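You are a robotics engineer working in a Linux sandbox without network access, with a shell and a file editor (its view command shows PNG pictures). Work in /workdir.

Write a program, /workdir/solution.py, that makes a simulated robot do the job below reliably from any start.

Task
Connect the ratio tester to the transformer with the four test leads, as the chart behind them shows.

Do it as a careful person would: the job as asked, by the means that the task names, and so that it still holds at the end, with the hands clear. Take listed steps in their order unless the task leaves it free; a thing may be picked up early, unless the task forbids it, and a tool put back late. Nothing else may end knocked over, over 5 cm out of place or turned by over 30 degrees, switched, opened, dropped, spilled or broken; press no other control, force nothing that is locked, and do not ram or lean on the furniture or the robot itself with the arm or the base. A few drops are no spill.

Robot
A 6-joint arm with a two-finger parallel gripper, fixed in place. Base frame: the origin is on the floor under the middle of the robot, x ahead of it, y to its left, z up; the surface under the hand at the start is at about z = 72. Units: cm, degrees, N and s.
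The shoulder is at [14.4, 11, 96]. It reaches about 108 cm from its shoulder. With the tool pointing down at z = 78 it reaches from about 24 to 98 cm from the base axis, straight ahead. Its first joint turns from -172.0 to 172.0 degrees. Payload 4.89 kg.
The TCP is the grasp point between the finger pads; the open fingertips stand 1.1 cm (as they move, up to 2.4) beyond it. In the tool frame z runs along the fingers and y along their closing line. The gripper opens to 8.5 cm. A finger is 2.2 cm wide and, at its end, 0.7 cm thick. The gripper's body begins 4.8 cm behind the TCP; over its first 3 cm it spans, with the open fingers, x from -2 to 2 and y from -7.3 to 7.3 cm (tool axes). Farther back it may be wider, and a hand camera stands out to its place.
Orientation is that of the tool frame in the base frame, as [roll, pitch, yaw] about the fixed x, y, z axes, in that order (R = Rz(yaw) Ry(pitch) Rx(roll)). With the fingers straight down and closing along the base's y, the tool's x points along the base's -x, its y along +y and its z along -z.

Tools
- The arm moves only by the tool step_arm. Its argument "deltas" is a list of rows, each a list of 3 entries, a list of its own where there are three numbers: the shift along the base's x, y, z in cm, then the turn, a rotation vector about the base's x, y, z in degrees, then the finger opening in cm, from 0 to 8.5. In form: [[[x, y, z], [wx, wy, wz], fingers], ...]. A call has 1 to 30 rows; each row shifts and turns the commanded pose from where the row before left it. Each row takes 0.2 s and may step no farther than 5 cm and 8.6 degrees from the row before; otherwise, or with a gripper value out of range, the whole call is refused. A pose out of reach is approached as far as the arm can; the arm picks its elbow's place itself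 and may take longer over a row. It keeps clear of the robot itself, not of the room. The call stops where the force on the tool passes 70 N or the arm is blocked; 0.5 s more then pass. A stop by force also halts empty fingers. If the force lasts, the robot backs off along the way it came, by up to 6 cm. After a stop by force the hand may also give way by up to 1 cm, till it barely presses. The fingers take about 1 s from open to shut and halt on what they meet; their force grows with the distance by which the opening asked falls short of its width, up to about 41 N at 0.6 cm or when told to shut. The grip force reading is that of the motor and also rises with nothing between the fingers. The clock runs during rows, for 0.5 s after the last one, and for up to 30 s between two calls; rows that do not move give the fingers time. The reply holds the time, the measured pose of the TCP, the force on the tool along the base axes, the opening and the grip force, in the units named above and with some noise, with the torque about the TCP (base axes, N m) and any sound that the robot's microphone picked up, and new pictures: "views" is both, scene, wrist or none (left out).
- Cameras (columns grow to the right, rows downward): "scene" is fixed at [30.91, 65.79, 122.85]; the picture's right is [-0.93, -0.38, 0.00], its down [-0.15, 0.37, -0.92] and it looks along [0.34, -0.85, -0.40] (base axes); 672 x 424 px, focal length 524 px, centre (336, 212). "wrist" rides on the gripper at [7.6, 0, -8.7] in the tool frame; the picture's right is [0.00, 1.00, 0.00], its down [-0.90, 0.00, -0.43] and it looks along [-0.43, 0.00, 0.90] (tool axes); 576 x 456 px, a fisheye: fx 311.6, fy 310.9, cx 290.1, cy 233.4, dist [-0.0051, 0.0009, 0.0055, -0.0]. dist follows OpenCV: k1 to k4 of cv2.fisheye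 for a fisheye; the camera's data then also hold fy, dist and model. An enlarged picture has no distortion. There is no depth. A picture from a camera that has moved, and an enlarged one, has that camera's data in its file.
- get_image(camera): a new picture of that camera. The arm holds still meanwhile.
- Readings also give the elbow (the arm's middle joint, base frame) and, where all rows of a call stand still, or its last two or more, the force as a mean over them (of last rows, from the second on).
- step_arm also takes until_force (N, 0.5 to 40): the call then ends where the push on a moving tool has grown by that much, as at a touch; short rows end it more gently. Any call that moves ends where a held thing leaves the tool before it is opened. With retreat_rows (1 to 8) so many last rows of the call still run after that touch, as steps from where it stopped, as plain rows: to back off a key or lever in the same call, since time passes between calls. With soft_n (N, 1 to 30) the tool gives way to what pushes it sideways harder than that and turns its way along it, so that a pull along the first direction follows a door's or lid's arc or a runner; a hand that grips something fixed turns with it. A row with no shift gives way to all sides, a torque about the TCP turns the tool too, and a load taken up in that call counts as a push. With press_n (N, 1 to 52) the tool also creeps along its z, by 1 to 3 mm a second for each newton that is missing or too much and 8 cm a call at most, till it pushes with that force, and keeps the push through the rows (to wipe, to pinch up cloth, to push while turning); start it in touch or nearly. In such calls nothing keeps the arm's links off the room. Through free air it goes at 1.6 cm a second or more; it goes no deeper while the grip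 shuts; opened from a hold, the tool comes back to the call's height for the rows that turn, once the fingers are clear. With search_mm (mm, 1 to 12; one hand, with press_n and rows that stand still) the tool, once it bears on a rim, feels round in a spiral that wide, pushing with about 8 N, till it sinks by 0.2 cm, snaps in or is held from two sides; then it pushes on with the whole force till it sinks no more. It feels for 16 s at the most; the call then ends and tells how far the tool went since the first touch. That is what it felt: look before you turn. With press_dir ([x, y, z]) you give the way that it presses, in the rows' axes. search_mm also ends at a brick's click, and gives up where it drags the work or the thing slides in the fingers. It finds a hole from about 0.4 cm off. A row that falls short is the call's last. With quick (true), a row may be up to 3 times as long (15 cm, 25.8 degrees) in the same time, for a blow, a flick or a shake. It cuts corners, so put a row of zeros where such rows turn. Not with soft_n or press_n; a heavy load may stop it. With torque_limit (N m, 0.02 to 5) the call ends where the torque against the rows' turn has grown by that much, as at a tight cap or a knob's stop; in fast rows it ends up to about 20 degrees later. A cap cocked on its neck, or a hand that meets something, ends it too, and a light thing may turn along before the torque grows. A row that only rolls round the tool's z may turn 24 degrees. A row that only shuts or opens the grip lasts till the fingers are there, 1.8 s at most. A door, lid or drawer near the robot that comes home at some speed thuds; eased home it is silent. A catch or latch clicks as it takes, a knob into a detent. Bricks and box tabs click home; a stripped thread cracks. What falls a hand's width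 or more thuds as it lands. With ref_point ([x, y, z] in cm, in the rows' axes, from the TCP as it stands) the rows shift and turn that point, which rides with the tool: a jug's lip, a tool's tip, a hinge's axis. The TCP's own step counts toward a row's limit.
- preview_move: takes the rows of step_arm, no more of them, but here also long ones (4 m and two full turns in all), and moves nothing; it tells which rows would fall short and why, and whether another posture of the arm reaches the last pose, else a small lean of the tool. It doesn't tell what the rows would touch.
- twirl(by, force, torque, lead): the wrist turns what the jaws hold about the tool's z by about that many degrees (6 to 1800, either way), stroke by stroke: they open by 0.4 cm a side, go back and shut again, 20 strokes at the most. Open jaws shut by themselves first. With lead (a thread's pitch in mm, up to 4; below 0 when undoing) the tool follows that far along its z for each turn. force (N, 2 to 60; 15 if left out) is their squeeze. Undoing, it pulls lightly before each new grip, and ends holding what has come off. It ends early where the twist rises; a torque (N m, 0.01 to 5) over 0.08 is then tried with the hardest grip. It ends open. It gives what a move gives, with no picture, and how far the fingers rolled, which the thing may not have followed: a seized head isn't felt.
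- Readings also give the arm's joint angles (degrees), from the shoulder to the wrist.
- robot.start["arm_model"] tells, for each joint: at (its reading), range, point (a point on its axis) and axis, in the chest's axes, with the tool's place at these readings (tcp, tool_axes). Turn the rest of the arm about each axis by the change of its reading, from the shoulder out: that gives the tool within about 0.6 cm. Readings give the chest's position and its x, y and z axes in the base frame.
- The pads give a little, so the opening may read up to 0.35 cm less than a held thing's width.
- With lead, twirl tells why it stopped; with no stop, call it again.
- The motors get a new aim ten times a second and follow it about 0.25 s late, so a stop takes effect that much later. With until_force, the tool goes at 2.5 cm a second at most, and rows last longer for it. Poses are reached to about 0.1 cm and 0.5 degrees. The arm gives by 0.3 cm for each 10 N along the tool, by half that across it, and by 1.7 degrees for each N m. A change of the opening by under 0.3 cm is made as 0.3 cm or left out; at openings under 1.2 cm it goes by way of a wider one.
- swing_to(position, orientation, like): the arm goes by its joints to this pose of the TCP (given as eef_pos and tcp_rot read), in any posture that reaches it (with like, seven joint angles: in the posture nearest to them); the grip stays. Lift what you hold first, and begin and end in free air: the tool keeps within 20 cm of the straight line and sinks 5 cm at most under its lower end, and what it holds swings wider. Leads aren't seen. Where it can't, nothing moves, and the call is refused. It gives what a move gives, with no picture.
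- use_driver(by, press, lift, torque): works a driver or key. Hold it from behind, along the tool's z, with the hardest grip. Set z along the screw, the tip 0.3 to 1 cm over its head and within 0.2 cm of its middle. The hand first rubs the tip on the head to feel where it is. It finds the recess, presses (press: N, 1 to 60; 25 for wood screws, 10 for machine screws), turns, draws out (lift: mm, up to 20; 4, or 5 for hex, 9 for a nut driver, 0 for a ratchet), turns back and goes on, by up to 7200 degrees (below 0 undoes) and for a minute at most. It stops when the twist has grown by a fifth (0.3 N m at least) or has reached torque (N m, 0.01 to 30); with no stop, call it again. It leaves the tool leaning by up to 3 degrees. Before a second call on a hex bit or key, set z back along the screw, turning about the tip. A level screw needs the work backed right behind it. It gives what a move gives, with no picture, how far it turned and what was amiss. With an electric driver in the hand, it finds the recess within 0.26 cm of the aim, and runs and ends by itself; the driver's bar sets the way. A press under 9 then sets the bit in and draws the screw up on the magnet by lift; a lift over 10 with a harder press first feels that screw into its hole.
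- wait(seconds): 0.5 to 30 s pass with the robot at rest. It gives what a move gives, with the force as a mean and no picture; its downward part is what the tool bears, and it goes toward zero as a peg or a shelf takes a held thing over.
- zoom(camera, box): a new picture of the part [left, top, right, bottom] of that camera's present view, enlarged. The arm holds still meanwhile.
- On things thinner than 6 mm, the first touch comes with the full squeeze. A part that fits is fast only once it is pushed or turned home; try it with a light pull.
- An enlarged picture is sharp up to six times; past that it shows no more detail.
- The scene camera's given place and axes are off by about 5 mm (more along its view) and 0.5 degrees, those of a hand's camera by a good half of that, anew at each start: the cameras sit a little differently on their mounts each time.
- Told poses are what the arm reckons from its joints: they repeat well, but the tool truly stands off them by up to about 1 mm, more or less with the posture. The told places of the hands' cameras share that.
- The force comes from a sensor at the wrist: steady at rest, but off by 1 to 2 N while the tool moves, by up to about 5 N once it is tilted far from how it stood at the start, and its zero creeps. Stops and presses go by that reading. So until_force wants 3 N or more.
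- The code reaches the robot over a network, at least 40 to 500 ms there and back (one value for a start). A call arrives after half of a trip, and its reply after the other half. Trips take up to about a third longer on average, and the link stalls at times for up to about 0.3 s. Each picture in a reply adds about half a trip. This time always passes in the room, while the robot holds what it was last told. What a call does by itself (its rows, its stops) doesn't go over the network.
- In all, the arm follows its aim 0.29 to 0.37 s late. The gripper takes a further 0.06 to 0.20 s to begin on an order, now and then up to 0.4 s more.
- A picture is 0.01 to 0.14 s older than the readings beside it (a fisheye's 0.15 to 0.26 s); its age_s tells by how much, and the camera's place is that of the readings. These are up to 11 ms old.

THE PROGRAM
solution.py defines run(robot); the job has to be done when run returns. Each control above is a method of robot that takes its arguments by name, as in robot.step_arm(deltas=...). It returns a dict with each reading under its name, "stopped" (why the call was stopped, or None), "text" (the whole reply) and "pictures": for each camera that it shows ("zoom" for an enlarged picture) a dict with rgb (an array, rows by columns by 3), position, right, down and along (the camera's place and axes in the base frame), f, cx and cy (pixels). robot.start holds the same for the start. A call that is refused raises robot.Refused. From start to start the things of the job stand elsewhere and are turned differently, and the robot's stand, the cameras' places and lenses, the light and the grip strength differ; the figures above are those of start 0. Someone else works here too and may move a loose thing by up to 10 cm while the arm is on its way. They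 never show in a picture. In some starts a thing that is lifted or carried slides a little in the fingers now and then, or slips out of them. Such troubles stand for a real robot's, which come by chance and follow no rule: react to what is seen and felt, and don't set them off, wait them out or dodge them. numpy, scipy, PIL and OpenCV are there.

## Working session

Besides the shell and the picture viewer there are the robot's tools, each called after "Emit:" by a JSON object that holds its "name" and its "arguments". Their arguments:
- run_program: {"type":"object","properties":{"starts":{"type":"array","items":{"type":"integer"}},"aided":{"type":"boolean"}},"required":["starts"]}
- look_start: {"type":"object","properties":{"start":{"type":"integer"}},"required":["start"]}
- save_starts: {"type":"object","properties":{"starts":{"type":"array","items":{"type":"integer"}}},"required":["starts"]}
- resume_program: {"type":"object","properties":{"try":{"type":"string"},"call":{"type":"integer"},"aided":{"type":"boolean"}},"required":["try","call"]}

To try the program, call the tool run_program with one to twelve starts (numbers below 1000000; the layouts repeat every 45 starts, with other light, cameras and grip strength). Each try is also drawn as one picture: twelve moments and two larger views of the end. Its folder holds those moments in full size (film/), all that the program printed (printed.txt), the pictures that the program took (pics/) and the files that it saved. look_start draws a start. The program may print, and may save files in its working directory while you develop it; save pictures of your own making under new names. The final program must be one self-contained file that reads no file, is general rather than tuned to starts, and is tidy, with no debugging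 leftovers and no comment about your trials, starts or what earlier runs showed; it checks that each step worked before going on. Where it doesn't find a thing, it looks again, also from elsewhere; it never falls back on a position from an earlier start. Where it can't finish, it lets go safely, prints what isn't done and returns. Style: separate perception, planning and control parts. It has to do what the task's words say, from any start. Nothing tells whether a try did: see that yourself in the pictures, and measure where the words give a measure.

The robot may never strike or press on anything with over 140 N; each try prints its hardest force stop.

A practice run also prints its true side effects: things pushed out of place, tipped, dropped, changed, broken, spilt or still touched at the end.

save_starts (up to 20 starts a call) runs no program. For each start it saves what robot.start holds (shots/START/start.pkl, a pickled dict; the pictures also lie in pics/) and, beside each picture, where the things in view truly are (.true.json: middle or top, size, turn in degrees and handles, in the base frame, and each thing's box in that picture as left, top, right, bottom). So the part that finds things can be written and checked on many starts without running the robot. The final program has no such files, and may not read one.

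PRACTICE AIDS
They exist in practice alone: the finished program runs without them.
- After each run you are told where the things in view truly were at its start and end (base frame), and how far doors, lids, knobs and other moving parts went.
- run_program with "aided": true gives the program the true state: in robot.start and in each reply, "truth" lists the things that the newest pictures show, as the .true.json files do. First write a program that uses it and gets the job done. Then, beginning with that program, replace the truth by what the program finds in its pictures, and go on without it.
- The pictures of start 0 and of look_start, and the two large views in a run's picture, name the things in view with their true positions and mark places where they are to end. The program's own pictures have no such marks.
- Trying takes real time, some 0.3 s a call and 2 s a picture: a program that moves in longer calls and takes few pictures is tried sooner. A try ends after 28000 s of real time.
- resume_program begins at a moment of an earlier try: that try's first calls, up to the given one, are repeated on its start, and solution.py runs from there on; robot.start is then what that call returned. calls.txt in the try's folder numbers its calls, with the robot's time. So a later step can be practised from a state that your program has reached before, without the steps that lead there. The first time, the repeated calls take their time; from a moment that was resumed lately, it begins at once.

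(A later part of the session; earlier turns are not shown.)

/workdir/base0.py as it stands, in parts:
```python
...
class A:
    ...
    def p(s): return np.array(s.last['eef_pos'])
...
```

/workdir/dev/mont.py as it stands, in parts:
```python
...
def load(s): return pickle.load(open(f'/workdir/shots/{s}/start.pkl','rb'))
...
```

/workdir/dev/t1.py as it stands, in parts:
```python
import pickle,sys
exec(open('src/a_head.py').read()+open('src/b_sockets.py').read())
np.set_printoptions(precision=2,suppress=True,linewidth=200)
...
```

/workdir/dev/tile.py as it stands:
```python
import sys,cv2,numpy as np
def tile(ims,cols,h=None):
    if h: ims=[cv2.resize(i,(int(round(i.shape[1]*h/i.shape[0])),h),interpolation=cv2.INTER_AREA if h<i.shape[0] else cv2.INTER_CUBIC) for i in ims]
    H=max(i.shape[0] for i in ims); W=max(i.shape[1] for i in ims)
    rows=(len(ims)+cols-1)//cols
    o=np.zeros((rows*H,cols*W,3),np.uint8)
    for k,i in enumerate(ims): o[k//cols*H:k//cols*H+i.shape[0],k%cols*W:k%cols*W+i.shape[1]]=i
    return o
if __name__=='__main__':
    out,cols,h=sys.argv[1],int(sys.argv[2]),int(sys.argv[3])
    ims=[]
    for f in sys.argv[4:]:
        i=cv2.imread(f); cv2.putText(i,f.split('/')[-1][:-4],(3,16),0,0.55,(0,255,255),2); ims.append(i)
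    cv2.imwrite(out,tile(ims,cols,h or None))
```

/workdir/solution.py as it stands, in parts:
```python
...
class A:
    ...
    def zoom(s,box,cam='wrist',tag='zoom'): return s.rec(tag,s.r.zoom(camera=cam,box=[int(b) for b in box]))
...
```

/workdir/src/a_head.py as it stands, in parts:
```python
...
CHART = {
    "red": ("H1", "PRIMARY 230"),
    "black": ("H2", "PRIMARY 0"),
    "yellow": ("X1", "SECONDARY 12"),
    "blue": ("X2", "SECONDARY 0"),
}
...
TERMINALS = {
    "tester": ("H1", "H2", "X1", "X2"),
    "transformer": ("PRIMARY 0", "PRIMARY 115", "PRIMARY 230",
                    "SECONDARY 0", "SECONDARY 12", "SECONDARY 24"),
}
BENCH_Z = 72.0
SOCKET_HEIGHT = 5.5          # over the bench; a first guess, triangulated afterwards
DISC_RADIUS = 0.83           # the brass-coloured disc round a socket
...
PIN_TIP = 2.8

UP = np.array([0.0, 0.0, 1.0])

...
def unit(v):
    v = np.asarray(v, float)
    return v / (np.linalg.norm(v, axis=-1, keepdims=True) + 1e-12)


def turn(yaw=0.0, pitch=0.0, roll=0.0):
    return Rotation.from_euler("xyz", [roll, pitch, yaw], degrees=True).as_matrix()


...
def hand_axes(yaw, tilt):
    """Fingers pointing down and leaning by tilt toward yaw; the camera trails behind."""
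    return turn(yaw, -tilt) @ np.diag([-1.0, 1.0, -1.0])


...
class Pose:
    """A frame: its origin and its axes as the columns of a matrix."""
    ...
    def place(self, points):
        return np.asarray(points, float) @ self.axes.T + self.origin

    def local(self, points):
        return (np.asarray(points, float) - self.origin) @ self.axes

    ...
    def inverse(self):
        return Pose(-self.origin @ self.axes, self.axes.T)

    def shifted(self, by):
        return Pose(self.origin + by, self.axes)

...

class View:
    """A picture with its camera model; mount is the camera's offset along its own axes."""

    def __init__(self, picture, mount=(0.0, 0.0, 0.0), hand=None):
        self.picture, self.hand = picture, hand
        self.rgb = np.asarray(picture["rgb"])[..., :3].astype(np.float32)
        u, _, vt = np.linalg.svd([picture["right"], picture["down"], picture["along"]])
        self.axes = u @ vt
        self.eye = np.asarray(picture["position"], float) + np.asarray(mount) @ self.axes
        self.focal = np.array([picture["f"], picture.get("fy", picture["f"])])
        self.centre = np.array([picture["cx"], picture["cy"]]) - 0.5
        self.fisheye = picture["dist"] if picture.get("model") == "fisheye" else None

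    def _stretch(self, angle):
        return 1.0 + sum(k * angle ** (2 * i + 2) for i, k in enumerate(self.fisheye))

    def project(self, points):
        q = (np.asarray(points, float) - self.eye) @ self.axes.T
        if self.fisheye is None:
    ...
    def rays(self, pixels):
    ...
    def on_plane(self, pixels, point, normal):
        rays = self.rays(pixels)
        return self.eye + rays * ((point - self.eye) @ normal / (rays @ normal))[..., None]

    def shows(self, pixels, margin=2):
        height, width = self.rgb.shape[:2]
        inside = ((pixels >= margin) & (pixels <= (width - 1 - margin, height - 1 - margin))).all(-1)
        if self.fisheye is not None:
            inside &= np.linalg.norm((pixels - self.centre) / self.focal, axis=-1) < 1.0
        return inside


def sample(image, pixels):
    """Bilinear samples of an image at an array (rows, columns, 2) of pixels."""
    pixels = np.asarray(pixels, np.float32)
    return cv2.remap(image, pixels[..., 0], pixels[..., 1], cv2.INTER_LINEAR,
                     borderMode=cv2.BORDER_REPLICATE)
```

View /workdir/dev/out/a.png

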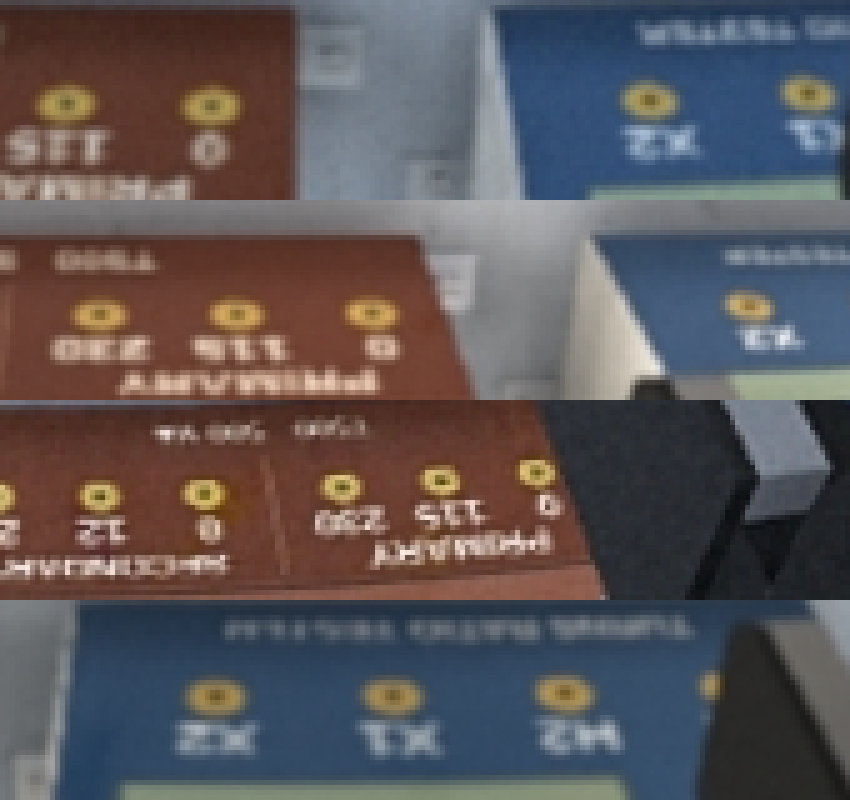

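```bash
cd /workdir; python3 - <<'E'
s=open('src/a_head.py').read()
s=s.replace('''class View:
    """A picture with its camera model; mount is the camera's offset along its own axes."""

    def __init__(self, picture, mount=(0.0, 0.0, 0.0), hand=None):
        self.picture, self.hand = picture, hand
        self.rgb = np.asarray(picture["rgb"])[..., :3].astype(np.float32)
''','''class View:
    """A picture with its camera model.

    mount is the camera's offset from its told place along its own axes, gains
    take out its colour cast, and hand is the pose of the TCP at the time.
    """

    def __init__(self, picture, mount=(0.0, 0.0, 0.0), gains=(1.0, 1.0, 1.0), hand=None):
        self.picture, self.hand = picture, hand
        self.rgb = (np.asarray(picture["rgb"])[..., :3] * np.asarray(gains)).astype(np.float32)
''')
open('src/a_head.py','w').write(s)
E
cat > src/b_sockets.py <<'E'

# ======================================================================
# Perception: camera and instruments
# ======================================================================

def colour_gains(view):
    """Channel gains that make the bench, the main pale surface in view, neutral."""
    pixels = view.rgb[: view.rgb.shape[0] * 3 // 5].reshape(-1, 3)
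    high, low = pixels.max(1), pixels.min(1)
    pale = pixels[(low > 0.6 * high) & (low > 70) & (high < 245)]
    if len(pale) < 500:
        return np.ones(3)
    tone = np.median(pale, axis=0)
    return tone.mean() / tone


def match_disc(view, guess, axes, reach, extent=1.15):
    """The socket nearest to guess in the panel plane through it: (point, match quality).

    Only the part of the disc within extent of the hole is compared.
    """
    step = 0.03 if view.fisheye is None else 0.06

    def grid(half):
        line = np.arange(-round(half / step), round(half / step) + 1) * step
        return np.meshgrid(line, line)

    across, up = grid(extent + reach)
    pixels = view.project(guess + across[..., None] * axes[:, 1] + up[..., None] * axes[:, 2])
    if not view.shows(pixels).all():
        return guess, 0.0
    patch = sample(view.rgb, pixels) @ np.float32([0.4, 0.6, 0.0])
    radius = np.hypot(*grid(extent))
    model = np.interp(radius, [0.2, 0.28, DISC_RADIUS - 0.04, DISC_RADIUS + 0.04], [0.0, 1.0, 1.0, 0.25])
    blur = 0.8 * np.linalg.norm(guess - view.eye) / view.focal[0] / step
    model = cv2.GaussianBlur(model.astype(np.float32), (0, 0), max(blur, 0.5))
    quality = np.nan_to_num(cv2.matchTemplate(patch, model, cv2.TM_CCOEFF_NORMED,
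                                              mask=(radius <= extent).astype(np.float32)))
    row, column = np.unravel_index(quality.argmax(), quality.shape)
    if min(row, column) == 0 or max(row, column) == len(quality) - 1:
        return guess, 0.0

    def peak(index, before, at, after):
        return (index + 0.5 * (after - before) / (2 * at - before - after + 1e-9)
                - len(quality) // 2) * step

    offset = (peak(column, *quality[row, column - 1:column + 2]) * axes[:, 1]
              + peak(row, *quality[row - 1:row + 2, column]) * axes[:, 2])
    return guess + offset, float(quality[row, column])


def find_discs(view):
    """Sockets in a picture as (instrument, point), taking their height as known."""
    yellow = view.rgb @ np.float32([0.3, 0.7, -1.0])
    spots = cv2.GaussianBlur(yellow, (0, 0), 3.0) - cv2.GaussianBlur(yellow, (0, 0), 10.0)
    rows, columns = np.nonzero((spots == cv2.dilate(spots, np.ones((9, 9)))) & (spots > 8))
    angles = np.linspace(0, 2 * np.pi, 24, endpoint=False)
    circle = np.c_[np.zeros(24), np.cos(angles), np.sin(angles)]
    discs = []
    for pixel in np.c_[columns, rows]:
        if view.rays(pixel)[2] > -0.15 or view.rays(pixel)[0] < 0.2:
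            continue
        guess = view.on_plane(pixel, UP * (BENCH_Z + SOCKET_HEIGHT), UP)
        point, quality = match_disc(view, guess, np.eye(3), 0.7)
        if quality < 0.7:
            continue
        disc, around = sample(view.rgb, view.project([point + 0.55 * circle, point + 1.4 * circle]))
        red, green, blue = np.median(disc, axis=0)
        if min(red, green) < 1.25 * blue or green < 0.7 * red:
            continue
        red, green, blue = around.T
        if np.mean(blue > 1.1 * red) > 0.6:
            name = "tester"
        elif np.mean((red > 1.25 * blue) & (red > 1.25 * green)) > 0.6:
            name = "transformer"
        else:
            continue
        point = view.on_plane(view.project(point), UP * (BENCH_Z + SOCKET_HEIGHT), UP)
        if all(np.linalg.norm(point - other) > 1.5 for _, other in discs):
            discs.append((name, point))
    return discs


def rough_sockets(views):
    """For each instrument, the sockets seen in any of the pictures, from left to right."""
    groups = {name: [] for name in TERMINALS}
    for view in views:
        for name, point in find_discs(view):
            group = next((g for g in groups[name] if np.linalg.norm(g[0] - point) < 2.2), None)
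            if group is None:
                groups[name].append([point])
            else:
                group.append(point)
    return {name: sorted((np.mean(g, axis=0) for g in found), key=lambda p: -p[1])
            for name, found in groups.items()}

E
cat > dev/t_rings.py <<'E'
import pickle,sys
exec(open('src/a_head.py').read()+open('src/b_sockets.py').read())
import json
for s in range(50):
    d=pickle.load(open(f'shots/{s}/start.pkl','rb'))
    o=[]
    for cam in ('wrist','scene'):
        v=View(d['pictures'][cam]); v=View(v.picture,gains=colour_gains(v))
        for n,g in rough_sockets([v]).items():
            if g: o.append(f"{cam[0]}{n[:2]} x{np.median([q[0] for q in g]):.0f}:"+','.join(f'{q[1]:.0f}' for q in g))
    print(s,' | '.join(o))
E
time python3 dev/t_rings.py
```

```text
0 wte x73:6,-4,-9 | wtr x73:-22,-26,-30,-44 | ste x73:6,1,-4,-9 | str x73:-21,-26,-30,-36
1 wte x74:-19,-24 | wtr x74:-37,-41,-46,-52,-56,-60 | ste x73:-9,-14,-19,-24 | str x73:-37,-46,-52,-56,-60
2 wte x73:6,1,-4,-9 | wtr x73:-22,-26,-31,-36,-41,-45 | ste x72:6,1,-4,-9 | str x72:-22,-26,-30,-36,-40,-44
3 wte x63:-4,-9,-14,-19 | wtr x63:-32,-37,-41,-47 | str x63:-31,-35,-40,-46,-50,-55
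4 wtr x63:-18,-22,-36,-40 | ste x64:11,5,0,-5 | str x64:-18,-23,-27,-33,-38,-42
5 wte x72:-9 | wtr x72:-21,-25,-30 | str x74:-22,-26,-31,-36,-41,-45
6 wte x74:7,2,-3 | wtr x74:-22,-26,-28,-30,-36,-41,-45
7 wte x68:1,-4,-9,-14 | wtr x68:-27,-31,-35,-41 | ste x68:1,-3,-8 | str x68:-26,-31,-35,-41
8 wte x68:-4,-9,-14 | wtr x68:-27,-35,-41,-45,-50 | ste x69:1,-4,-9,-14 | str x68:-27,-50
9 wte x73:-4 | wtr x73:-32,-36,-41,-46,-51,-55 | str x73:-34,-38,-42,-48,-52,-56
10 wte x73:-9,-14,-19 | wtr x73:-38 | ste x74:-9,-14,-19,-24 | str x74:144,-37,-41,-46,-52,-56,-60
11 wte x73:-19,-24 | wtr x73:-37,-41,-45,-51,-55,-60 | str x75:-34,-39,-43,-49,-54,-58
12 wte x74:-10,-15,-20,-25 | wtr x74:-38 | str x73:-56,-60
13 wte x68:11,6,1,-4 | wtr x68:-22,-26,-32,-36,-41 | str x68:-35,-40
14 wte x74:11 | wtr x73:-17,-21,-26,-31,-36,-40 | str x74:-16,-20,-24,-30,-34,-39
15 wte x63:1,-4,-9 | ste x64:-7,-12 | str x64:-25,-30,-34,-40,-44,-49
16 wte x58:-4,-9,-14 | wtr x58:-32,-36,-41,-46,-51,-55 | ste x58:-16,-21 | str x58:-34,-38,-42,-48,-52,-56
17 wte x63:-3 | wtr x63:-16,-21,-31,-35,-40 | ste x63:11,6,1,-4 | str x63:-16
18 wte x69:6 | wtr x69:-22,-26,-31,-36,-41,-45 | str x68:-23,-27,-31,-37,-41,-45
19 wte x69:-14,-19,-24 | wtr x69:-37,-41,-46 | ste x70:-8,-13,-18,-23 | str x70:-36,-41,-51
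20 wte x73:-14,-19 | wtr x73:-32,-36,-41,-46 | str x72:-35,-39,-43,-48,-52,-57
21 wte x63:1,-4,-9,-14 | wtr x63:-36,-41,-46,-50 | str x63:-25,-29,-34,-40,-44,-49
22 wte x69:-13 | wtr x69:-27,-31,-35,-41,-46 | str x68:-27,-31,-35,-41,-45,-50
23 wte x68:1,-4 | wtr x68:-27,-31,-35,-41,-46,-50 | str x68:-28,-36,-42,-46,-51
24 wte x59:-9 | str x57:-38,-43,-47,-53,-57,-61
25 wte x58:1 | str x59:-26,-41,-45,-49
26 wte x74:-14 | wtr x74:-27,-31,-35,-41,-45,-50 | str x75:-27,-31,-35,-41,-45,-50
27 wte x69:7,1,-4,-9 | wtr x68:-30,-36,-41,-45 | str x68:-21,-44
28 wte x73:1,-4,-9,-14 | wtr x74:-27,-31,-35,-41,-45 | ste x74:1,-4,-10,-15 | str x75:-28,-32,-36,-42,-47,-51
29 wte x74:6,1,-4,-9 | wtr x74:-22,-26,-30,-36,-40,-44 | ste x74:-7 | str x74:-21,-25,-29,-35,-40,-44
30 wte x69:2 | wtr x69:-26,-31,-35,-41,-45,-50 | ste x69:-13 | str x69:-26,-31,-35,-41,-45,-50
31 wte x58:-9,-14 | str x57:-38,-42,-46,-52,-56,-60
32 wte x64:6,1,-4,-9 | wtr x64:-22,-26,-30,-36 | str x65:-20,-43
33 wtr x74:-32,-36,-41,-46,-51,-55 | ste x74:-5,-10,-15,-20 | str x74:-33,-37,-41,-47,-51,-55
34 wte x73:-4,-19 | wtr x73:-32,-36,-40,-55 | str x74:-32,-47,-51,-55
35 wte x58:-5,-10 | wtr x58:-22,-27,-31,-34,-36,-41,-45 | ste x58:6,1,-4,-9 | str x58:-31,-37,-41,-45
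36 wte x73:6,1 | wtr x73:-22,-27,-31,-37,-41,-46 | str x73:-30,-34,-40,-44,-48
37 wte x63:2,-3,-8,-13 | wtr x63:-26,-30,-40 | str x63:-26,-30,-35,-40,-45,-49
38 wte x63:11,6,1,-4 | wtr x63:-17,-22,-26,-32,-36,-40 | str x64:-17,-21,-26,-32,-36,-40
39 wte x68:-4,-9,-14,-19 | wtr x68:-32,-37,-41,-47,-51,-55 | str x68:-31,-36,-40,-46,-50,-55
40 wte x63:1,-4,-14 | wtr x63:-27,-31,-36,-41,-50 | ste x64:-0,-5,-10,-15 | str x64:-28,-37,-43,-47,-52
41 wte x64:1,-4,-9,-14 | wtr x64:-27,-31,-35,-41 | ste x64:1,-4
42 wte x73:11,6,1,-4 | wtr x73:-22,-26,-32,-36,-40 | str x73:-19,-23,-27,-32,-37,-41
43 wte x68:-9,-14,-19,-24 | wtr x68:-37,-41,-46,-52,-56,-60 | str x69:-37,-41,-45,-51,-56,-60
44 wte x68:1,-4,-9,-14 | wtr x68:-27,-32,-36,-42,-46,-50 | str x67:-27,-36,-42,-46,-50
45 wte x73:6,1,-4,-9 | wtr x73:-22,-27,-41,-45 | ste x74:5,-0,-5 | str x74:-24,-28,-32,-42,-47
46 wte x73:-14,-19,-24 | wtr x73:-37,-41,-46,-51,-56,-60 | ste x74:-8,-13,-18,-23 | str x74:-36
47 wte x73:6,1 | wtr x72:-22,-26,-31,-36,-40,-45 | str x73:-20,-25,-29,-35,-40,-44
48 wte x63:-19 | wtr x63:-32,-37,-41,-47,-51,-55 | ste x64:-6,-11,-16,-21 | str x64:-34,-39,-43,-53
49 wte x63:11,6,1 | wtr x63:-16,-21 | str x64:-17,-21,-25,-31,-35,-40
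real	0m19.253s
user	0m19.264s
sys	0m0.144s
```

```bash
cd /workdir; cat > src/e_arm.py <<'E'

# ======================================================================
# Control: the arm and its hand camera
# ======================================================================

class Arm:
    """Moves in terms of poses, and pictures as calibrated views."""

    def __init__(self, robot):
        self.robot = robot
        self.reading = robot.start
        self.opening = float(np.clip(robot.start["width"], 0.0, 8.5))
        self.mount, self.gains = np.zeros(3), np.ones(3)
        self.sounds = ""

    @property
    def pose(self):
        return Pose(np.array(self.reading["eef_pos"], float), turn(*self.reading["tcp_rot"][::-1]))

    @property
    def force(self):
        return np.array(self.reading.get("mean force", self.reading["contact_force"]), float)

    @property
    def width(self):
        return self.reading["width"]

    def _note(self, reply):
        if "eef_pos" in reply:
            self.reading = reply
        self.sounds += " " + str(reply.get("heard", ""))
        return reply

    def rows(self, rows, **options):
        """Runs rows of step_arm; returns why they stopped, or None."""
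        for first in range(0, len(rows), 30):
            stopped = self._note(self.robot.step_arm(deltas=rows[first:first + 30], **options))["stopped"]
            if stopped:
                return stopped
        return None

    def rows_through(self, poses, step):
        rows, here = [], self.pose
        for pose in poses:
            shift = pose.origin - here.origin
            spin = Rotation.from_matrix(pose.axes @ here.axes.T).as_rotvec(degrees=True)
            count = int(max(1, np.ceil(np.linalg.norm(shift) / step), np.ceil(np.linalg.norm(spin) / 7.0)))
            rows += [[(shift / count).tolist(), (spin / count).tolist(), self.opening]] * count
            here = pose
        return rows

    def move(self, *poses, step=4.0, opening=None, **options):
        if opening is not None:
            self.opening = opening
        return self.rows(self.rows_through(poses, step), **options)

    def shift(self, by, **options):
        return self.move(self.pose.shifted(np.asarray(by, float)), **options)

    def stand(self, count=1, **options):
        return self.rows([[[0.0] * 3, [0.0] * 3, self.opening]] * count, **options)

    def grip(self, opening):
        self.opening = opening
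        self.stand()

    def settle(self):
        self._note(self.robot.wait(seconds=0.5))

    def _view(self, picture):
        return View(picture, self.mount, self.gains, self.pose)

    def look(self):
        self.settle()
        return self._view(self._note(self.robot.get_image(camera="wrist"))["pictures"]["wrist"])

    def look_closely(self, wide, points):
        """An enlarged picture of the given points; wide is a view from the present pose."""
        pixels = wide.project(points)
        height, width = wide.rgb.shape[:2]
        half = min(max(np.ptp(pixels, axis=0).max() / 2, 48), height / 2 - 1)
        middle = np.clip((pixels.min(0) + pixels.max(0)) / 2, half, (width - half, height - half))
        box = [int(round(v)) for v in (*(middle - half), *(middle + half))]
        return self._view(self._note(self.robot.zoom(camera="wrist", box=box))["pictures"]["zoom"])

E
cat > src/z_dev.py <<'E'

# ---- dev recorder ----
import pickle as _pk
class _Rec:
    def __init__(s,r): s._r=r; s.start=r.start; s.Refused=r.Refused; s.log=[]; s.truth=r.start.get('truth'); s.notes=[]
    def __getattr__(s,n):
        f=getattr(s._r,n)
        def g(**k):
            r=f(**k); q={a:b for a,b in r.items() if a not in('pictures',)}
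            q['pictures']={c:{a:b for a,b in p.items() if a!='rgb'} for c,p in (r.get('pictures') or {}).items()}
            if r.get('pictures') and 'truth' in r: s.truth=r['truth']
            s.log.append((n,k,q)); return r
        return g
_REC=None
def dbg(*a):
    _REC.notes.append(f'[{len(_REC.log)}] '+' '.join(str(np.round(x,2)) if isinstance(x,(np.ndarray,float,np.floating)) else str(x) for x in a))
_run=run
def run(robot):
    global _REC
    _REC=_Rec(robot)
    try: _run(_REC)
    finally:
        _pk.dump(_REC.log,open('log.pkl','wb')); open('notes.txt','w').write('\n'.join(_REC.notes)+'\n')
E
cat > dev/x_calib.py <<'E'
CAMERA_IN_HAND=np.array([7.6,0,-8.7])
def look_pose(target,yaw,elevation,distance):
    axes=hand_axes(yaw,64.6-elevation)
    eye=target-distance*turn(yaw,elevation)[:,0]
    return Pose(eye-axes@CAMERA_IN_HAND,axes)
def run(robot):
    arm=Arm(robot)
    arm.move(Pose(np.array([45.,-22,108]),hand_axes(0,22)))
    v=arm.look(); arm.gains=colour_gains(v); v=arm._view(v.picture)
    R=rough_sockets([v]); dbg(R)
    for n in R:
        c=np.mean(R[n],0)
        for yaw,el,D in [(-35,32,24),(0,60,25),(35,32,24),(0,22,24),(20,50,25),(-20,50,25)]:
            arm.move(look_pose(c,yaw,el,D)); arm.look()
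    px=np.mean(R['tester'],0)[0]
    for y,w in [(-25,5.0),(-15,5.0),(-35,8.0),(-30,1.3)]:
        arm.move(Pose(np.array([px-13,y,88]),hand_axes(0,0)),opening=w); arm.grip(w); v=arm.look()
        arm.look_closely(v,arm.pose.place([[0,-w/2-1.2,2],[0,w/2+1.2,2]]))
E
cat src/a_head.py src/b_sockets.py src/e_arm.py dev/x_calib.py src/z_dev.py > solution.py
```

```text
(no output)
```

Emit:
{"name": "run_program", "arguments": {"starts": [0,16,12,38], "aided": true}}

```text
start 0: the program ran to its end; ended at 87 s after 59 calls; force stops 0; side effects: none; picture: runs/010_start0/film.png
truly, at the start (base frame, cm): red test lead middle [58.7, 15.7, 72.2]; red plug middle [70.6, 18.3, 72.6], turned -105.0 degrees; red plug middle [67.8, 7.5, 72.6], turned -105.0 degrees; black test lead middle [51.5, -7.0, 72.2]; black plug middle [62.8, -2.4, 72.6], turned -94.0 degrees; black plug middle [61.9, -13.6, 72.6], turned -94.0 degrees; yellow test lead middle [51.0, -22.5, 72.2]; yellow plug middle [62.3, -17.6, 72.6], turned -94.0 degrees; yellow plug middle [61.4, -28.8, 72.6], turned -94.0 degrees; blue test lead middle [47.4, -42.5, 72.2]; blue plug middle [58.9, -38.4, 72.6], turned -98.0 degrees; blue plug middle [57.4, -49.5, 72.6], turned -98.0 degrees
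truly, at the end (base frame, cm): red test lead middle [58.7, 15.7, 72.2]; red plug middle [70.6, 18.3, 72.6], turned -105.0 degrees; red plug middle [67.8, 7.5, 72.6], turned -105.0 degrees; black test lead middle [51.5, -7.0, 72.2]; black plug middle [62.8, -2.4, 72.6], turned -94.0 degrees; black plug middle [61.9, -13.6, 72.6], turned -94.0 degrees; yellow test lead middle [51.0, -22.5, 72.2]; yellow plug middle [62.3, -17.6, 72.6], turned -94.0 degrees; yellow plug middle [61.4, -28.8, 72.6], turned -94.0 degrees; blue test lead middle [47.4, -42.5, 72.2]; blue plug middle [58.9, -38.4, 72.6], turned -98.0 degrees; blue plug middle [57.4, -49.5, 72.6], turned -98.0 degrees

start 16: the program ran to its end; ended at 58 s after 59 calls; force stops 0; side effects: none; picture: runs/010_start16/film.png
truly, at the start (base frame, cm): red test lead middle [46.5, 1.1, 72.2]; red plug middle [52.5, 11.8, 72.6], turned -56.0 degrees; red plug middle [58.7, 2.5, 72.6], turned -56.0 degrees; black test lead middle [39.3, -16.9, 72.3]; black plug middle [50.0, -10.9, 72.6], turned -87.0 degrees; black plug middle [50.4, -22.1, 72.7], turned -88.0 degrees; yellow test lead middle [43.6, -30.6, 72.2]; yellow plug middle [54.7, -25.6, 72.6], turned -94.0 degrees; yellow plug middle [54.0, -36.8, 72.6], turned -93.0 degrees; blue test lead middle [36.9, -54.9, 72.2]; blue plug middle [48.9, -52.5, 72.6], turned -106.0 degrees; blue plug middle [45.8, -63.3, 72.6], turned -106.0 degrees
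truly, at the end (base frame, cm): red test lead middle [46.5, 1.1, 72.2]; red plug middle [52.5, 11.8, 72.6], turned -56.0 degrees; red plug middle [58.7, 2.5, 72.6], turned -56.0 degrees; black test lead middle [39.3, -16.9, 72.3]; black plug middle [50.0, -10.9, 72.6], turned -87.0 degrees; black plug middle [50.4, -22.1, 72.7], turned -88.0 degrees; yellow test lead middle [43.6, -30.6, 72.2]; yellow plug middle [54.7, -25.6, 72.6], turned -94.0 degrees; yellow plug middle [54.0, -36.8, 72.6], turned -93.0 degrees; blue test lead middle [36.9, -54.9, 72.2]; blue plug middle [48.9, -52.5, 72.6], turned -106.0 degrees; blue plug middle [45.8, -63.3, 72.6], turned -106.0 degrees

start 12: the program ran to its end; ended at 81 s after 59 calls; force stops 0; side effects: none; picture: runs/010_start12/film.png
truly, at the start (base frame, cm): red test lead middle [53.2, -10.8, 72.2]; red plug middle [62.6, -3.0, 72.6], turned -77.0 degrees; red plug middle [65.1, -13.9, 72.6], turned -77.0 degrees; black test lead middle [53.9, -26.8, 72.4]; black plug middle [67.0, -18.9, 72.6], turned -78.0 degrees; black plug middle [69.4, -29.8, 72.6], turned -78.0 degrees; yellow test lead middle [49.9, -34.4, 72.2]; yellow plug middle [60.3, -28.0, 72.6], turned -85.0 degrees; yellow plug middle [61.2, -39.1, 72.6], turned -85.0 degrees; blue test lead middle [56.9, -63.6, 72.2]; blue plug middle [67.5, -57.5, 72.6], turned -87.0 degrees; blue plug middle [68.1, -68.7, 72.6], turned -87.0 degrees
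truly, at the end (base frame, cm): red test lead middle [53.2, -10.8, 72.2]; red plug middle [62.6, -3.0, 72.6], turned -77.0 degrees; red plug middle [65.1, -13.9, 72.6], turned -77.0 degrees; black test lead middle [53.9, -26.8, 72.4]; black plug middle [67.0, -18.9, 72.6], turned -78.0 degrees; black plug middle [69.4, -29.8, 72.6], turned -78.0 degrees; yellow test lead middle [49.9, -34.4, 72.2]; yellow plug middle [60.3, -28.0, 72.6], turned -85.0 degrees; yellow plug middle [61.2, -39.1, 72.6], turned -85.0 degrees; blue test lead middle [56.9, -63.6, 72.2]; blue plug middle [67.5, -57.5, 72.6], turned -87.0 degrees; blue plug middle [68.1, -68.7, 72.6], turned -87.0 degrees

start 38: the program ran to its end; ended at 63 s after 59 calls; force stops 0; side effects: none; picture: runs/010_start38/film.png
truly, at the start (base frame, cm): red test lead middle [47.5, 15.5, 72.2]; red plug middle [59.7, 17.1, 72.6], turned -110.0 degrees; red plug middle [55.9, 6.5, 72.6], turned -110.0 degrees; black test lead middle [42.2, -4.0, 72.2]; black plug middle [53.9, -0.3, 72.6], turned -99.0 degrees; black plug middle [52.1, -11.3, 72.6], turned -99.0 degrees; yellow test lead middle [42.4, -22.8, 72.2]; yellow plug middle [53.5, -17.7, 72.6], turned -93.0 degrees; yellow plug middle [52.9, -28.9, 72.6], turned -93.0 degrees; blue test lead middle [47.3, -43.2, 72.2]; blue plug middle [57.8, -37.0, 72.6], turned -87.0 degrees; blue plug middle [58.4, -48.2, 72.6], turned -87.0 degrees
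truly, at the end (base frame, cm): red test lead middle [47.5, 15.5, 72.2]; red plug middle [59.7, 17.1, 72.6], turned -110.0 degrees; red plug middle [55.9, 6.5, 72.6], turned -110.0 degrees; black test lead middle [42.2, -4.0, 72.2]; black plug middle [53.9, -0.3, 72.6], turned -99.0 degrees; black plug middle [52.1, -11.3, 72.6], turned -99.0 degrees; yellow test lead middle [42.4, -22.8, 72.2]; yellow plug middle [53.5, -17.7, 72.6], turned -93.0 degrees; yellow plug middle [52.9, -28.9, 72.6], turned -93.0 degrees; blue test lead middle [47.3, -43.2, 72.2]; blue plug middle [57.8, -37.0, 72.6], turned -87.0 degrees; blue plug middle [58.4, -48.2, 72.6], turned -87.0 degrees
```

```bash
cd /workdir; cat > dev/runlib.py <<'E'
import pickle,glob,json,os,re
import numpy as np,cv2
np.set_printoptions(precision=2,suppress=True,linewidth=200)
def load_run(d):
    """list of (call index, name, kwargs, reply(with lazily loadable pictures), last pose reading)"""
    log=pickle.load(open(d+'/log.pkl','rb'))
    files=sorted([f for f in glob.glob(d+'/pics/*.png') if not os.path.basename(f).startswith('000_')],key=lambda f:int(os.path.basename(f).split('_')[0]))
    n=sum(len(r['pictures']) for _,_,r in log)
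    files=files[len(files)-n:] if len(files)>n else files
    k=0; out=[]; last=None
    for i,(name,kw,r) in enumerate(log):
        if 'eef_pos' in r: last=r
        for c,p in r['pictures'].items():
            p['file']=files[k] if k<len(files) else None; k+=1
        out.append((i+1,name,kw,r,last))
    return out
def pic(r):
    p=dict(list(r['pictures'].values())[0]); p['rgb']=cv2.imread(p['file'])[:,:,::-1].copy(); return p
E
cat > dev/t_calib.py <<'E'
import sys; sys.path.insert(0,'dev')
from runlib import *
exec(open('src/a_head.py').read()+open('src/b_sockets.py').read())
from tile import tile
ims=[]; OUT={}
for d in sorted(glob.glob('runs/010_*')):
    L=[x for x in load_run(d) if x[3]['pictures']]
    g=colour_gains(View(pic(L[0][3])))
    V=[View(pic(x[3]),gains=g,hand=Pose(np.array(x[4]['eef_pos']),turn(*x[4]['tcp_rot'][::-1]))) for x in L]
    R=rough_sockets(V[:1]); print(d,g,{n:len(r) for n,r in R.items()})
    R=rough_sockets(V[1:13]); print({n:len(r) for n,r in R.items()})
    S=np.array(R['tester']+R['transformer']); obs=[]
    for v in V[1:13]:
        for i,s in enumerate(S):
            if np.linalg.norm(s-v.eye)>34: continue
            p,q=match_disc(v,s,np.eye(3),0.9)
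            if q>0.85: obs.append((v,i,unit(p-v.eye)@v.axes.T))
    def res(x):
        P=x[6:].reshape(-1,3); o=[]
        for v,i,dd in obs:
            q=Rotation.from_rotvec(x[3:6]).apply((P[i]-v.eye)@v.axes.T-x[:3]); o.append(q-dd*np.linalg.norm(q))
        return np.r_[np.ravel(o),(P-S).ravel()*1e-3]
    s=least_squares(res,np.r_[np.zeros(6),S.ravel()],loss='soft_l1',f_scale=.03)
    print(len(obs),'mount',s.x[:3],'rot',np.degrees(s.x[3:6]),'rms',np.std(s.fun[:3*len(obs)]).round(3)); print(s.x[6:].reshape(-1,3).T)
    print('cam in hand',np.mean([v.hand.local(v.eye) for v in V],0),np.std([v.hand.local(v.eye) for v in V],0))
    OUT[d]=s.x
    ims+=[pic(L[k][3])[ 'rgb'][:,:,::-1] for k in (0,14,18)]
pickle.dump(OUT,open('dev/calib.pkl','wb'))
cv2.imwrite('dev/out/a.png',tile(ims,6,330))
E
python3 dev/t_calib.py
```

```text
runs/010_start0 [1.09 1.01 0.92] {'tester': 4, 'transformer': 7}
{'tester': 4, 'transformer': 6}
56 mount [-0.27  0.21  0.01] rot [-0.21  0.23 -0.23] rms 0.01
[[ 73.43  73.43  73.42  73.42  73.4   73.4   73.4   73.41  73.4   73.41]
 [  5.97   0.96  -4.04  -9.04 -21.99 -26.32 -30.62 -36.42 -40.72 -45.02]
 [ 77.4   77.4   77.4   77.41  77.42  77.43  77.42  77.41  77.41  77.41]]
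cam in hand [ 7.72 -0.01 -8.72] [0.02 0.02 0.01]
runs/010_start12 [1.08 1.01 0.92] {'tester': 4, 'transformer': 6}
{'tester': 4, 'transformer': 7}
63 mount [ 0.13 -0.13 -0.26] rot [-0.19 -0.36 -0.16] rms 0.006
[[ 73.46  73.46  73.47  73.47  93.53  73.47  73.47  73.48  73.48  73.48  73.48]
 [ -9.05 -14.05 -19.06 -24.06 -36.96 -37.   -41.33 -45.64 -51.45 -55.76 -60.06]
 [ 77.55  77.54  77.55  77.55  77.5   77.55  77.53  77.53  77.52  77.53  77.53]]
cam in hand [ 7.72 -0.01 -8.72] [0.01 0.02 0.01]
runs/010_start16 [1.04 1.01 0.95] {'tester': 4, 'transformer': 6}
{'tester': 4, 'transformer': 7}
63 mount [-0.07  0.13  0.05] rot [ 0.31 -0.08  0.  ] rms 0.008
[[ 58.48  58.48  58.49  58.48  58.48  76.94  58.48  58.48  58.48  58.48  58.47]
 [ -3.97  -8.97 -13.97 -18.97 -31.95 -33.23 -36.26 -40.56 -46.36 -50.66 -54.96]
 [ 77.52  77.51  77.51  77.51  77.52  77.5   77.53  77.53  77.53  77.53  77.54]]
cam in hand [ 7.72 -0.   -8.72] [0.02 0.02 0.01]
runs/010_start38 [1.05 1.01 0.95] {'tester': 4, 'transformer': 7}
{'tester': 4, 'transformer': 7}
60 mount [ 0.07 -0.02  0.32] rot [-0.16 -0.    0.04] rms 0.007
[[ 63.44  63.44  63.44  63.44  63.45  63.44  63.45  63.45  63.45  63.46 114.17]
 [ 10.98   5.97   0.97  -4.02 -16.97 -21.3  -25.62 -31.42 -35.73 -40.04 -79.86]
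 [ 77.43  77.43  77.43  77.44  77.44  77.44  77.42  77.42  77.41  77.41  77.5 ]]
cam in hand [ 7.72 -0.01 -8.71] [0.02 0.01 0.02]
```

View /workdir/dev/out/a.png

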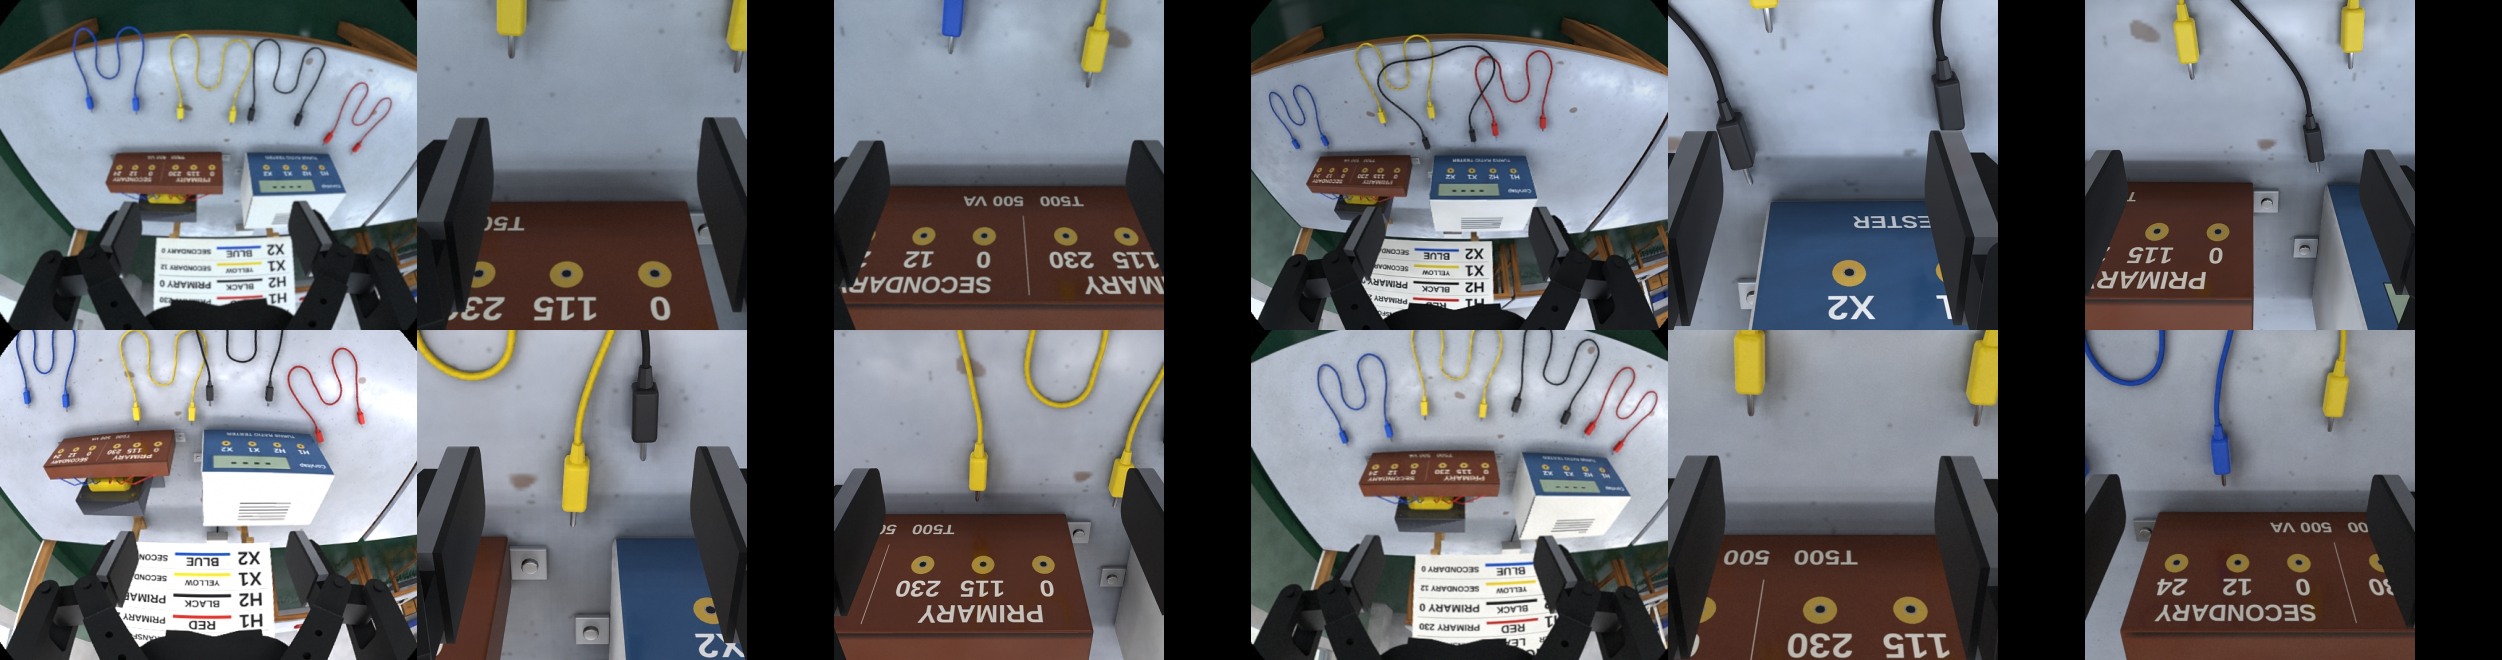

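```bash
cd /workdir; python3 - <<'E'
import sys; sys.path.insert(0,'dev')
from runlib import *
for d in sorted(glob.glob('runs/010_*')):
    for i,n,k,r,l in load_run(d):
        if r['stopped']: print(d,i,r['stopped'],r['eef_pos'])
    print(d,'max elbow',max(r['joint angles'][3] for i,n,k,r,l in load_run(d) if 'joint angles' in r))

s=open('src/a_head.py').read()
s=s.replace('''    mount is the camera's offset from its told place along its own axes, gains
    take out its colour cast, and hand is the pose of the TCP at the time.
    """

    def __init__(self, picture, mount=(0.0, 0.0, 0.0), gains=(1.0, 1.0, 1.0), hand=None):''','''    mount is how the camera sits off its told pose (a shift and a rotation vector
    in its own axes), gains take out its colour cast, and hand is the TCP's pose.
    """

    def __init__(self, picture, mount=(0.0,) * 6, gains=(1.0,) * 3, hand=None):''')
s=s.replace('''        self.axes = u @ vt
        self.eye = np.asarray(picture["position"], float) + np.asarray(mount) @ self.axes
''','''        self.axes = Rotation.from_rotvec(mount[3:]).as_matrix() @ u @ vt
        self.eye = np.asarray(picture["position"], float) + np.asarray(mount[:3]) @ u @ vt
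''')
s=s.replace('''UP = np.array''','''CAMERA_IN_HAND = np.array([7.7, 0.0, -8.7])
CAMERA_LEAN = 25.4           # between the camera's axis and the fingers

UP = np.array''')
open('src/a_head.py','w').write(s)
s=open('src/e_arm.py').read().replace('np.zeros(3), np.ones(3)','np.zeros(6), np.ones(3)'); open('src/e_arm.py','w').write(s)
E
cat >> src/b_sockets.py <<'E'

def triangulate_sockets(views, rough):
    """Solves for the sockets' places and the hand camera's mount together.

    Returns the mount and, for each instrument, the sockets that several views agree on.
    """
    guesses = [(name, point) for name, points in rough.items() for point in points]
    sightings = []
    for view, (index, (_, guess)) in itertools.product(views, enumerate(guesses)):
        if np.linalg.norm(guess - view.eye) < 36:
            point, quality = match_disc(view, guess, np.eye(3), 0.9)
            if quality > 0.8:
                sightings.append((index, view.eye, view.axes, unit(point - view.eye) @ view.axes.T))
    if len(sightings) < 20:
        return np.zeros(6), {name: [] for name in rough}
    which, eyes, axes, rays = (np.array(column) for column in zip(*sightings))
    start = np.array([point for _, point in guesses])

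    def misses(x):
        seen = np.einsum("nij,nj->ni", axes, x[6:].reshape(-1, 3)[which] - eyes) - x[:3]
        seen = Rotation.from_rotvec(x[3:6]).apply(seen)
        return seen - rays * np.linalg.norm(seen, axis=1, keepdims=True)

    def residuals(x):
        return np.r_[misses(x).ravel(), 0.02 * x[:3], x[3:6], 1e-3 * (x[6:] - start.ravel())]

    solution = least_squares(residuals, np.r_[np.zeros(6), start.ravel()], loss="cauchy", f_scale=0.05).x
    agreeing = np.bincount(which, np.linalg.norm(misses(solution), axis=1) < 0.08, len(guesses))
    sockets = {name: [] for name in rough}
    for (name, _), point, count in zip(guesses, solution[6:].reshape(-1, 3), agreeing):
        if (count >= 3 and abs(point[2] - BENCH_Z - SOCKET_HEIGHT) < 0.8
                and all(np.linalg.norm(point - other) > 1.5 for other in sockets[name])):
            sockets[name].append(point)
    return solution[:6], sockets


def make_panel(name, points):
    """The instrument's panel, or None unless the points are its full, straight row of sockets."""
    if len(points) != len(TERMINALS[name]):
        return None
    points = np.array(sorted(points, key=lambda p: -p[1]))
    slope = np.polyfit(points[:, 1], points[:, 0], 1)[0]
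    frame = Pose(points.mean(0), turn(-np.degrees(np.arctan(slope))))
    if np.abs(frame.local(points)[:, [0, 2]]).max() > 0.3:
        return None
    return Panel(name, frame, {label: Pose(point, frame.axes) for label, point in zip(TERMINALS[name], points)})

E
cat > dev/x_aided.py <<'E'
def viewpoint(target,yaw,elevation,distance):
    axes=hand_axes(yaw,90-CAMERA_LEAN-elevation)
    return Pose(target-distance*turn(yaw,elevation)[:,0]-axes@CAMERA_IN_HAND,axes)
def true_plugs(colour):
    out=[]
    for t in _REC.truth:
        if t['name']==colour+' plug':
            ax=turn(t['yaw']+90,t['tilt']-90)
            out.append(Pose(np.array(t['centre'])+[0,0,.04]-0.1*ax[:,0],ax))
    return out
def run(robot):
    arm=Arm(robot)
    arm.move(Pose(np.array([45.,-22,108]),hand_axes(0,22)))
    v=arm.look(); arm.gains=colour_gains(v); v=arm._view(v.picture)
    R=rough_sockets([v]); views=[]
    for n in R:
        c=np.median(R[n],0)
        for yaw,el,D in [(-35,32,24),(0,62,26),(35,32,24),(0,22,24)]:
            arm.move(viewpoint(c,yaw,el,D)); views.append(arm.look())
    arm.mount,S=triangulate_sockets(views,rough_sockets(views))
    P={n:make_panel(n,S[n]) for n in S}; socks={**P['tester'].sockets,**P['transformer'].sockets}
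    dbg('mount',arm.mount,socks['H1'].origin)
    px=socks['H1'].origin[0]; yc=socks['X2'].origin[1]-5
    for colour,end in [('red',0),('black',0),('blue',1),('yellow',1),('black',1),('yellow',0),('blue',0),('red',1)]:
        sock=socks[CHART[colour][end]]
        arm.move(Pose(np.array([px-18,yc,108]),hand_axes(0,0)),opening=8.5); arm.look()
        c=[p for p in true_plugs(colour) if p.origin[2]<76]
        if not c: dbg('no',colour); continue
        plug=max(c,key=lambda p:p.origin[1]*(1-2*end)); dbg(colour,end,'plug',plug.origin,plug.yaw)
        arm.move(viewpoint(plug.origin,np.clip(plug.yaw,-60,60),68,24)); v=arm.look(); arm.look_closely(v,plug.place([[-7,-6,0],[6,6,0]]))
        plug=min(true_plugs(colour),key=lambda p:np.linalg.norm(p.origin-plug.origin)); dbg('  now',plug.origin,plug.yaw)
        if abs(plug.yaw)>70 or plug.origin[0]>px-2.5: dbg('skip'); continue
        g=Pose(plug.place([-0.9,0,0])*[1,1,0]+UP*74.7,hand_axes(plug.yaw,20))
        arm.move(g.shifted(UP*6),g.shifted(UP*2.5),opening=2.8); v=arm.look(); arm.look_closely(v,plug.place([[-3.5,-2,-.6],[3,2,0.6]]))
        st=arm.move(g,until_force=5); arm.grip(0); dbg('  grasp',st,arm.pose.origin-g.origin,arm.width,arm.reading['finger_force'])
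        def held(tag):
            v=arm.look(); z=arm.look_closely(v,arm.pose.place([[-2.8,-1.8,3],[3,1.8,1.3]]))
            c=true_plugs(colour)
            if not c: dbg('  lost'); return None
            t=min(c,key=lambda p:np.linalg.norm(p.origin-arm.pose.origin)); h=arm.pose.inverse()@t
            dbg('  held',tag,h.origin,float(np.degrees(np.arcsin(h.axes[2,0]))),arm.width,arm.force,arm.sounds); arm.sounds=''; return h
        h=held('grasp')
        a=arm.pose; tgt=sock@Pose(np.array([-PIN_TIP-1.5,0,0]),np.eye(3))@h.inverse()
        up=a.origin*[1,1,0]+UP*85; mid=np.r_[min(up[0],px-7),up[1:]]
        st=arm.move(Pose(up,a.axes),Pose(mid,tgt.axes),Pose(np.r_[px-7,tgt.origin[1],85],tgt.axes),tgt,step=2.5)
        if st: dbg('  carry',st)
        h=held('front')
        if h is None or arm.width<1: arm.grip(3); continue
        h.origin[1]=0; h.axes=arm.pose.axes.T@arm.pose.axes@turn(0,0,0)@np.c_[unit(h.axes[:,0]*[1,0,1]),[0,1,0],np.cross(unit(h.axes[:,0]*[1,0,1]),[0,1,0])]
        at=lambda d: sock@Pose(np.array([-PIN_TIP+d,0,0]),np.eye(3))@h.inverse()
        depth=lambda: float(sock.local((arm.pose@h).place([PIN_TIP,0,0]))[0])
        arm.move(at(-0.4)); st=arm.move(at(0.7),step=0.2,until_force=6); dbg('  in',depth(),arm.force,bool(st))
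        if depth()<0.35:
            st=arm.stand(3,press_n=10,search_mm=5,press_dir=[1,0,0]); dbg('  search',depth(),st)
            tip=(arm.pose@h).place([PIN_TIP,0,0]); arm.move(Pose(tip-at(0).axes@h.place([PIN_TIP,0,0]),at(0).axes))
        for i in range(14):
            arm.rows([[[0.25,0,0],[0,0,0],0]]); dbg('    push',depth(),arm.force,arm.sounds)
            if arm.force[0]<-38 or ('snap' in arm.sounds and arm.force[0]<-20): break
        arm.rows([[[arm.force[0]/33,0,0],[0,0,0],0]]); arm.grip(2.6); held('released')
        arm.move(arm.pose.shifted([-1,0,3]),arm.pose.shifted([-4,0,10]))
    arm.move(Pose(np.array([px-18,yc,108]),hand_axes(0,0)),opening=8.5); arm.look()
E
cat src/a_head.py src/b_sockets.py src/e_arm.py dev/x_aided.py src/z_dev.py > solution.py
```

```text
runs/010_start0 max elbow 136.9
runs/010_start12 max elbow 131.1
runs/010_start16 max elbow 158.9
runs/010_start38 max elbow 152.5
```

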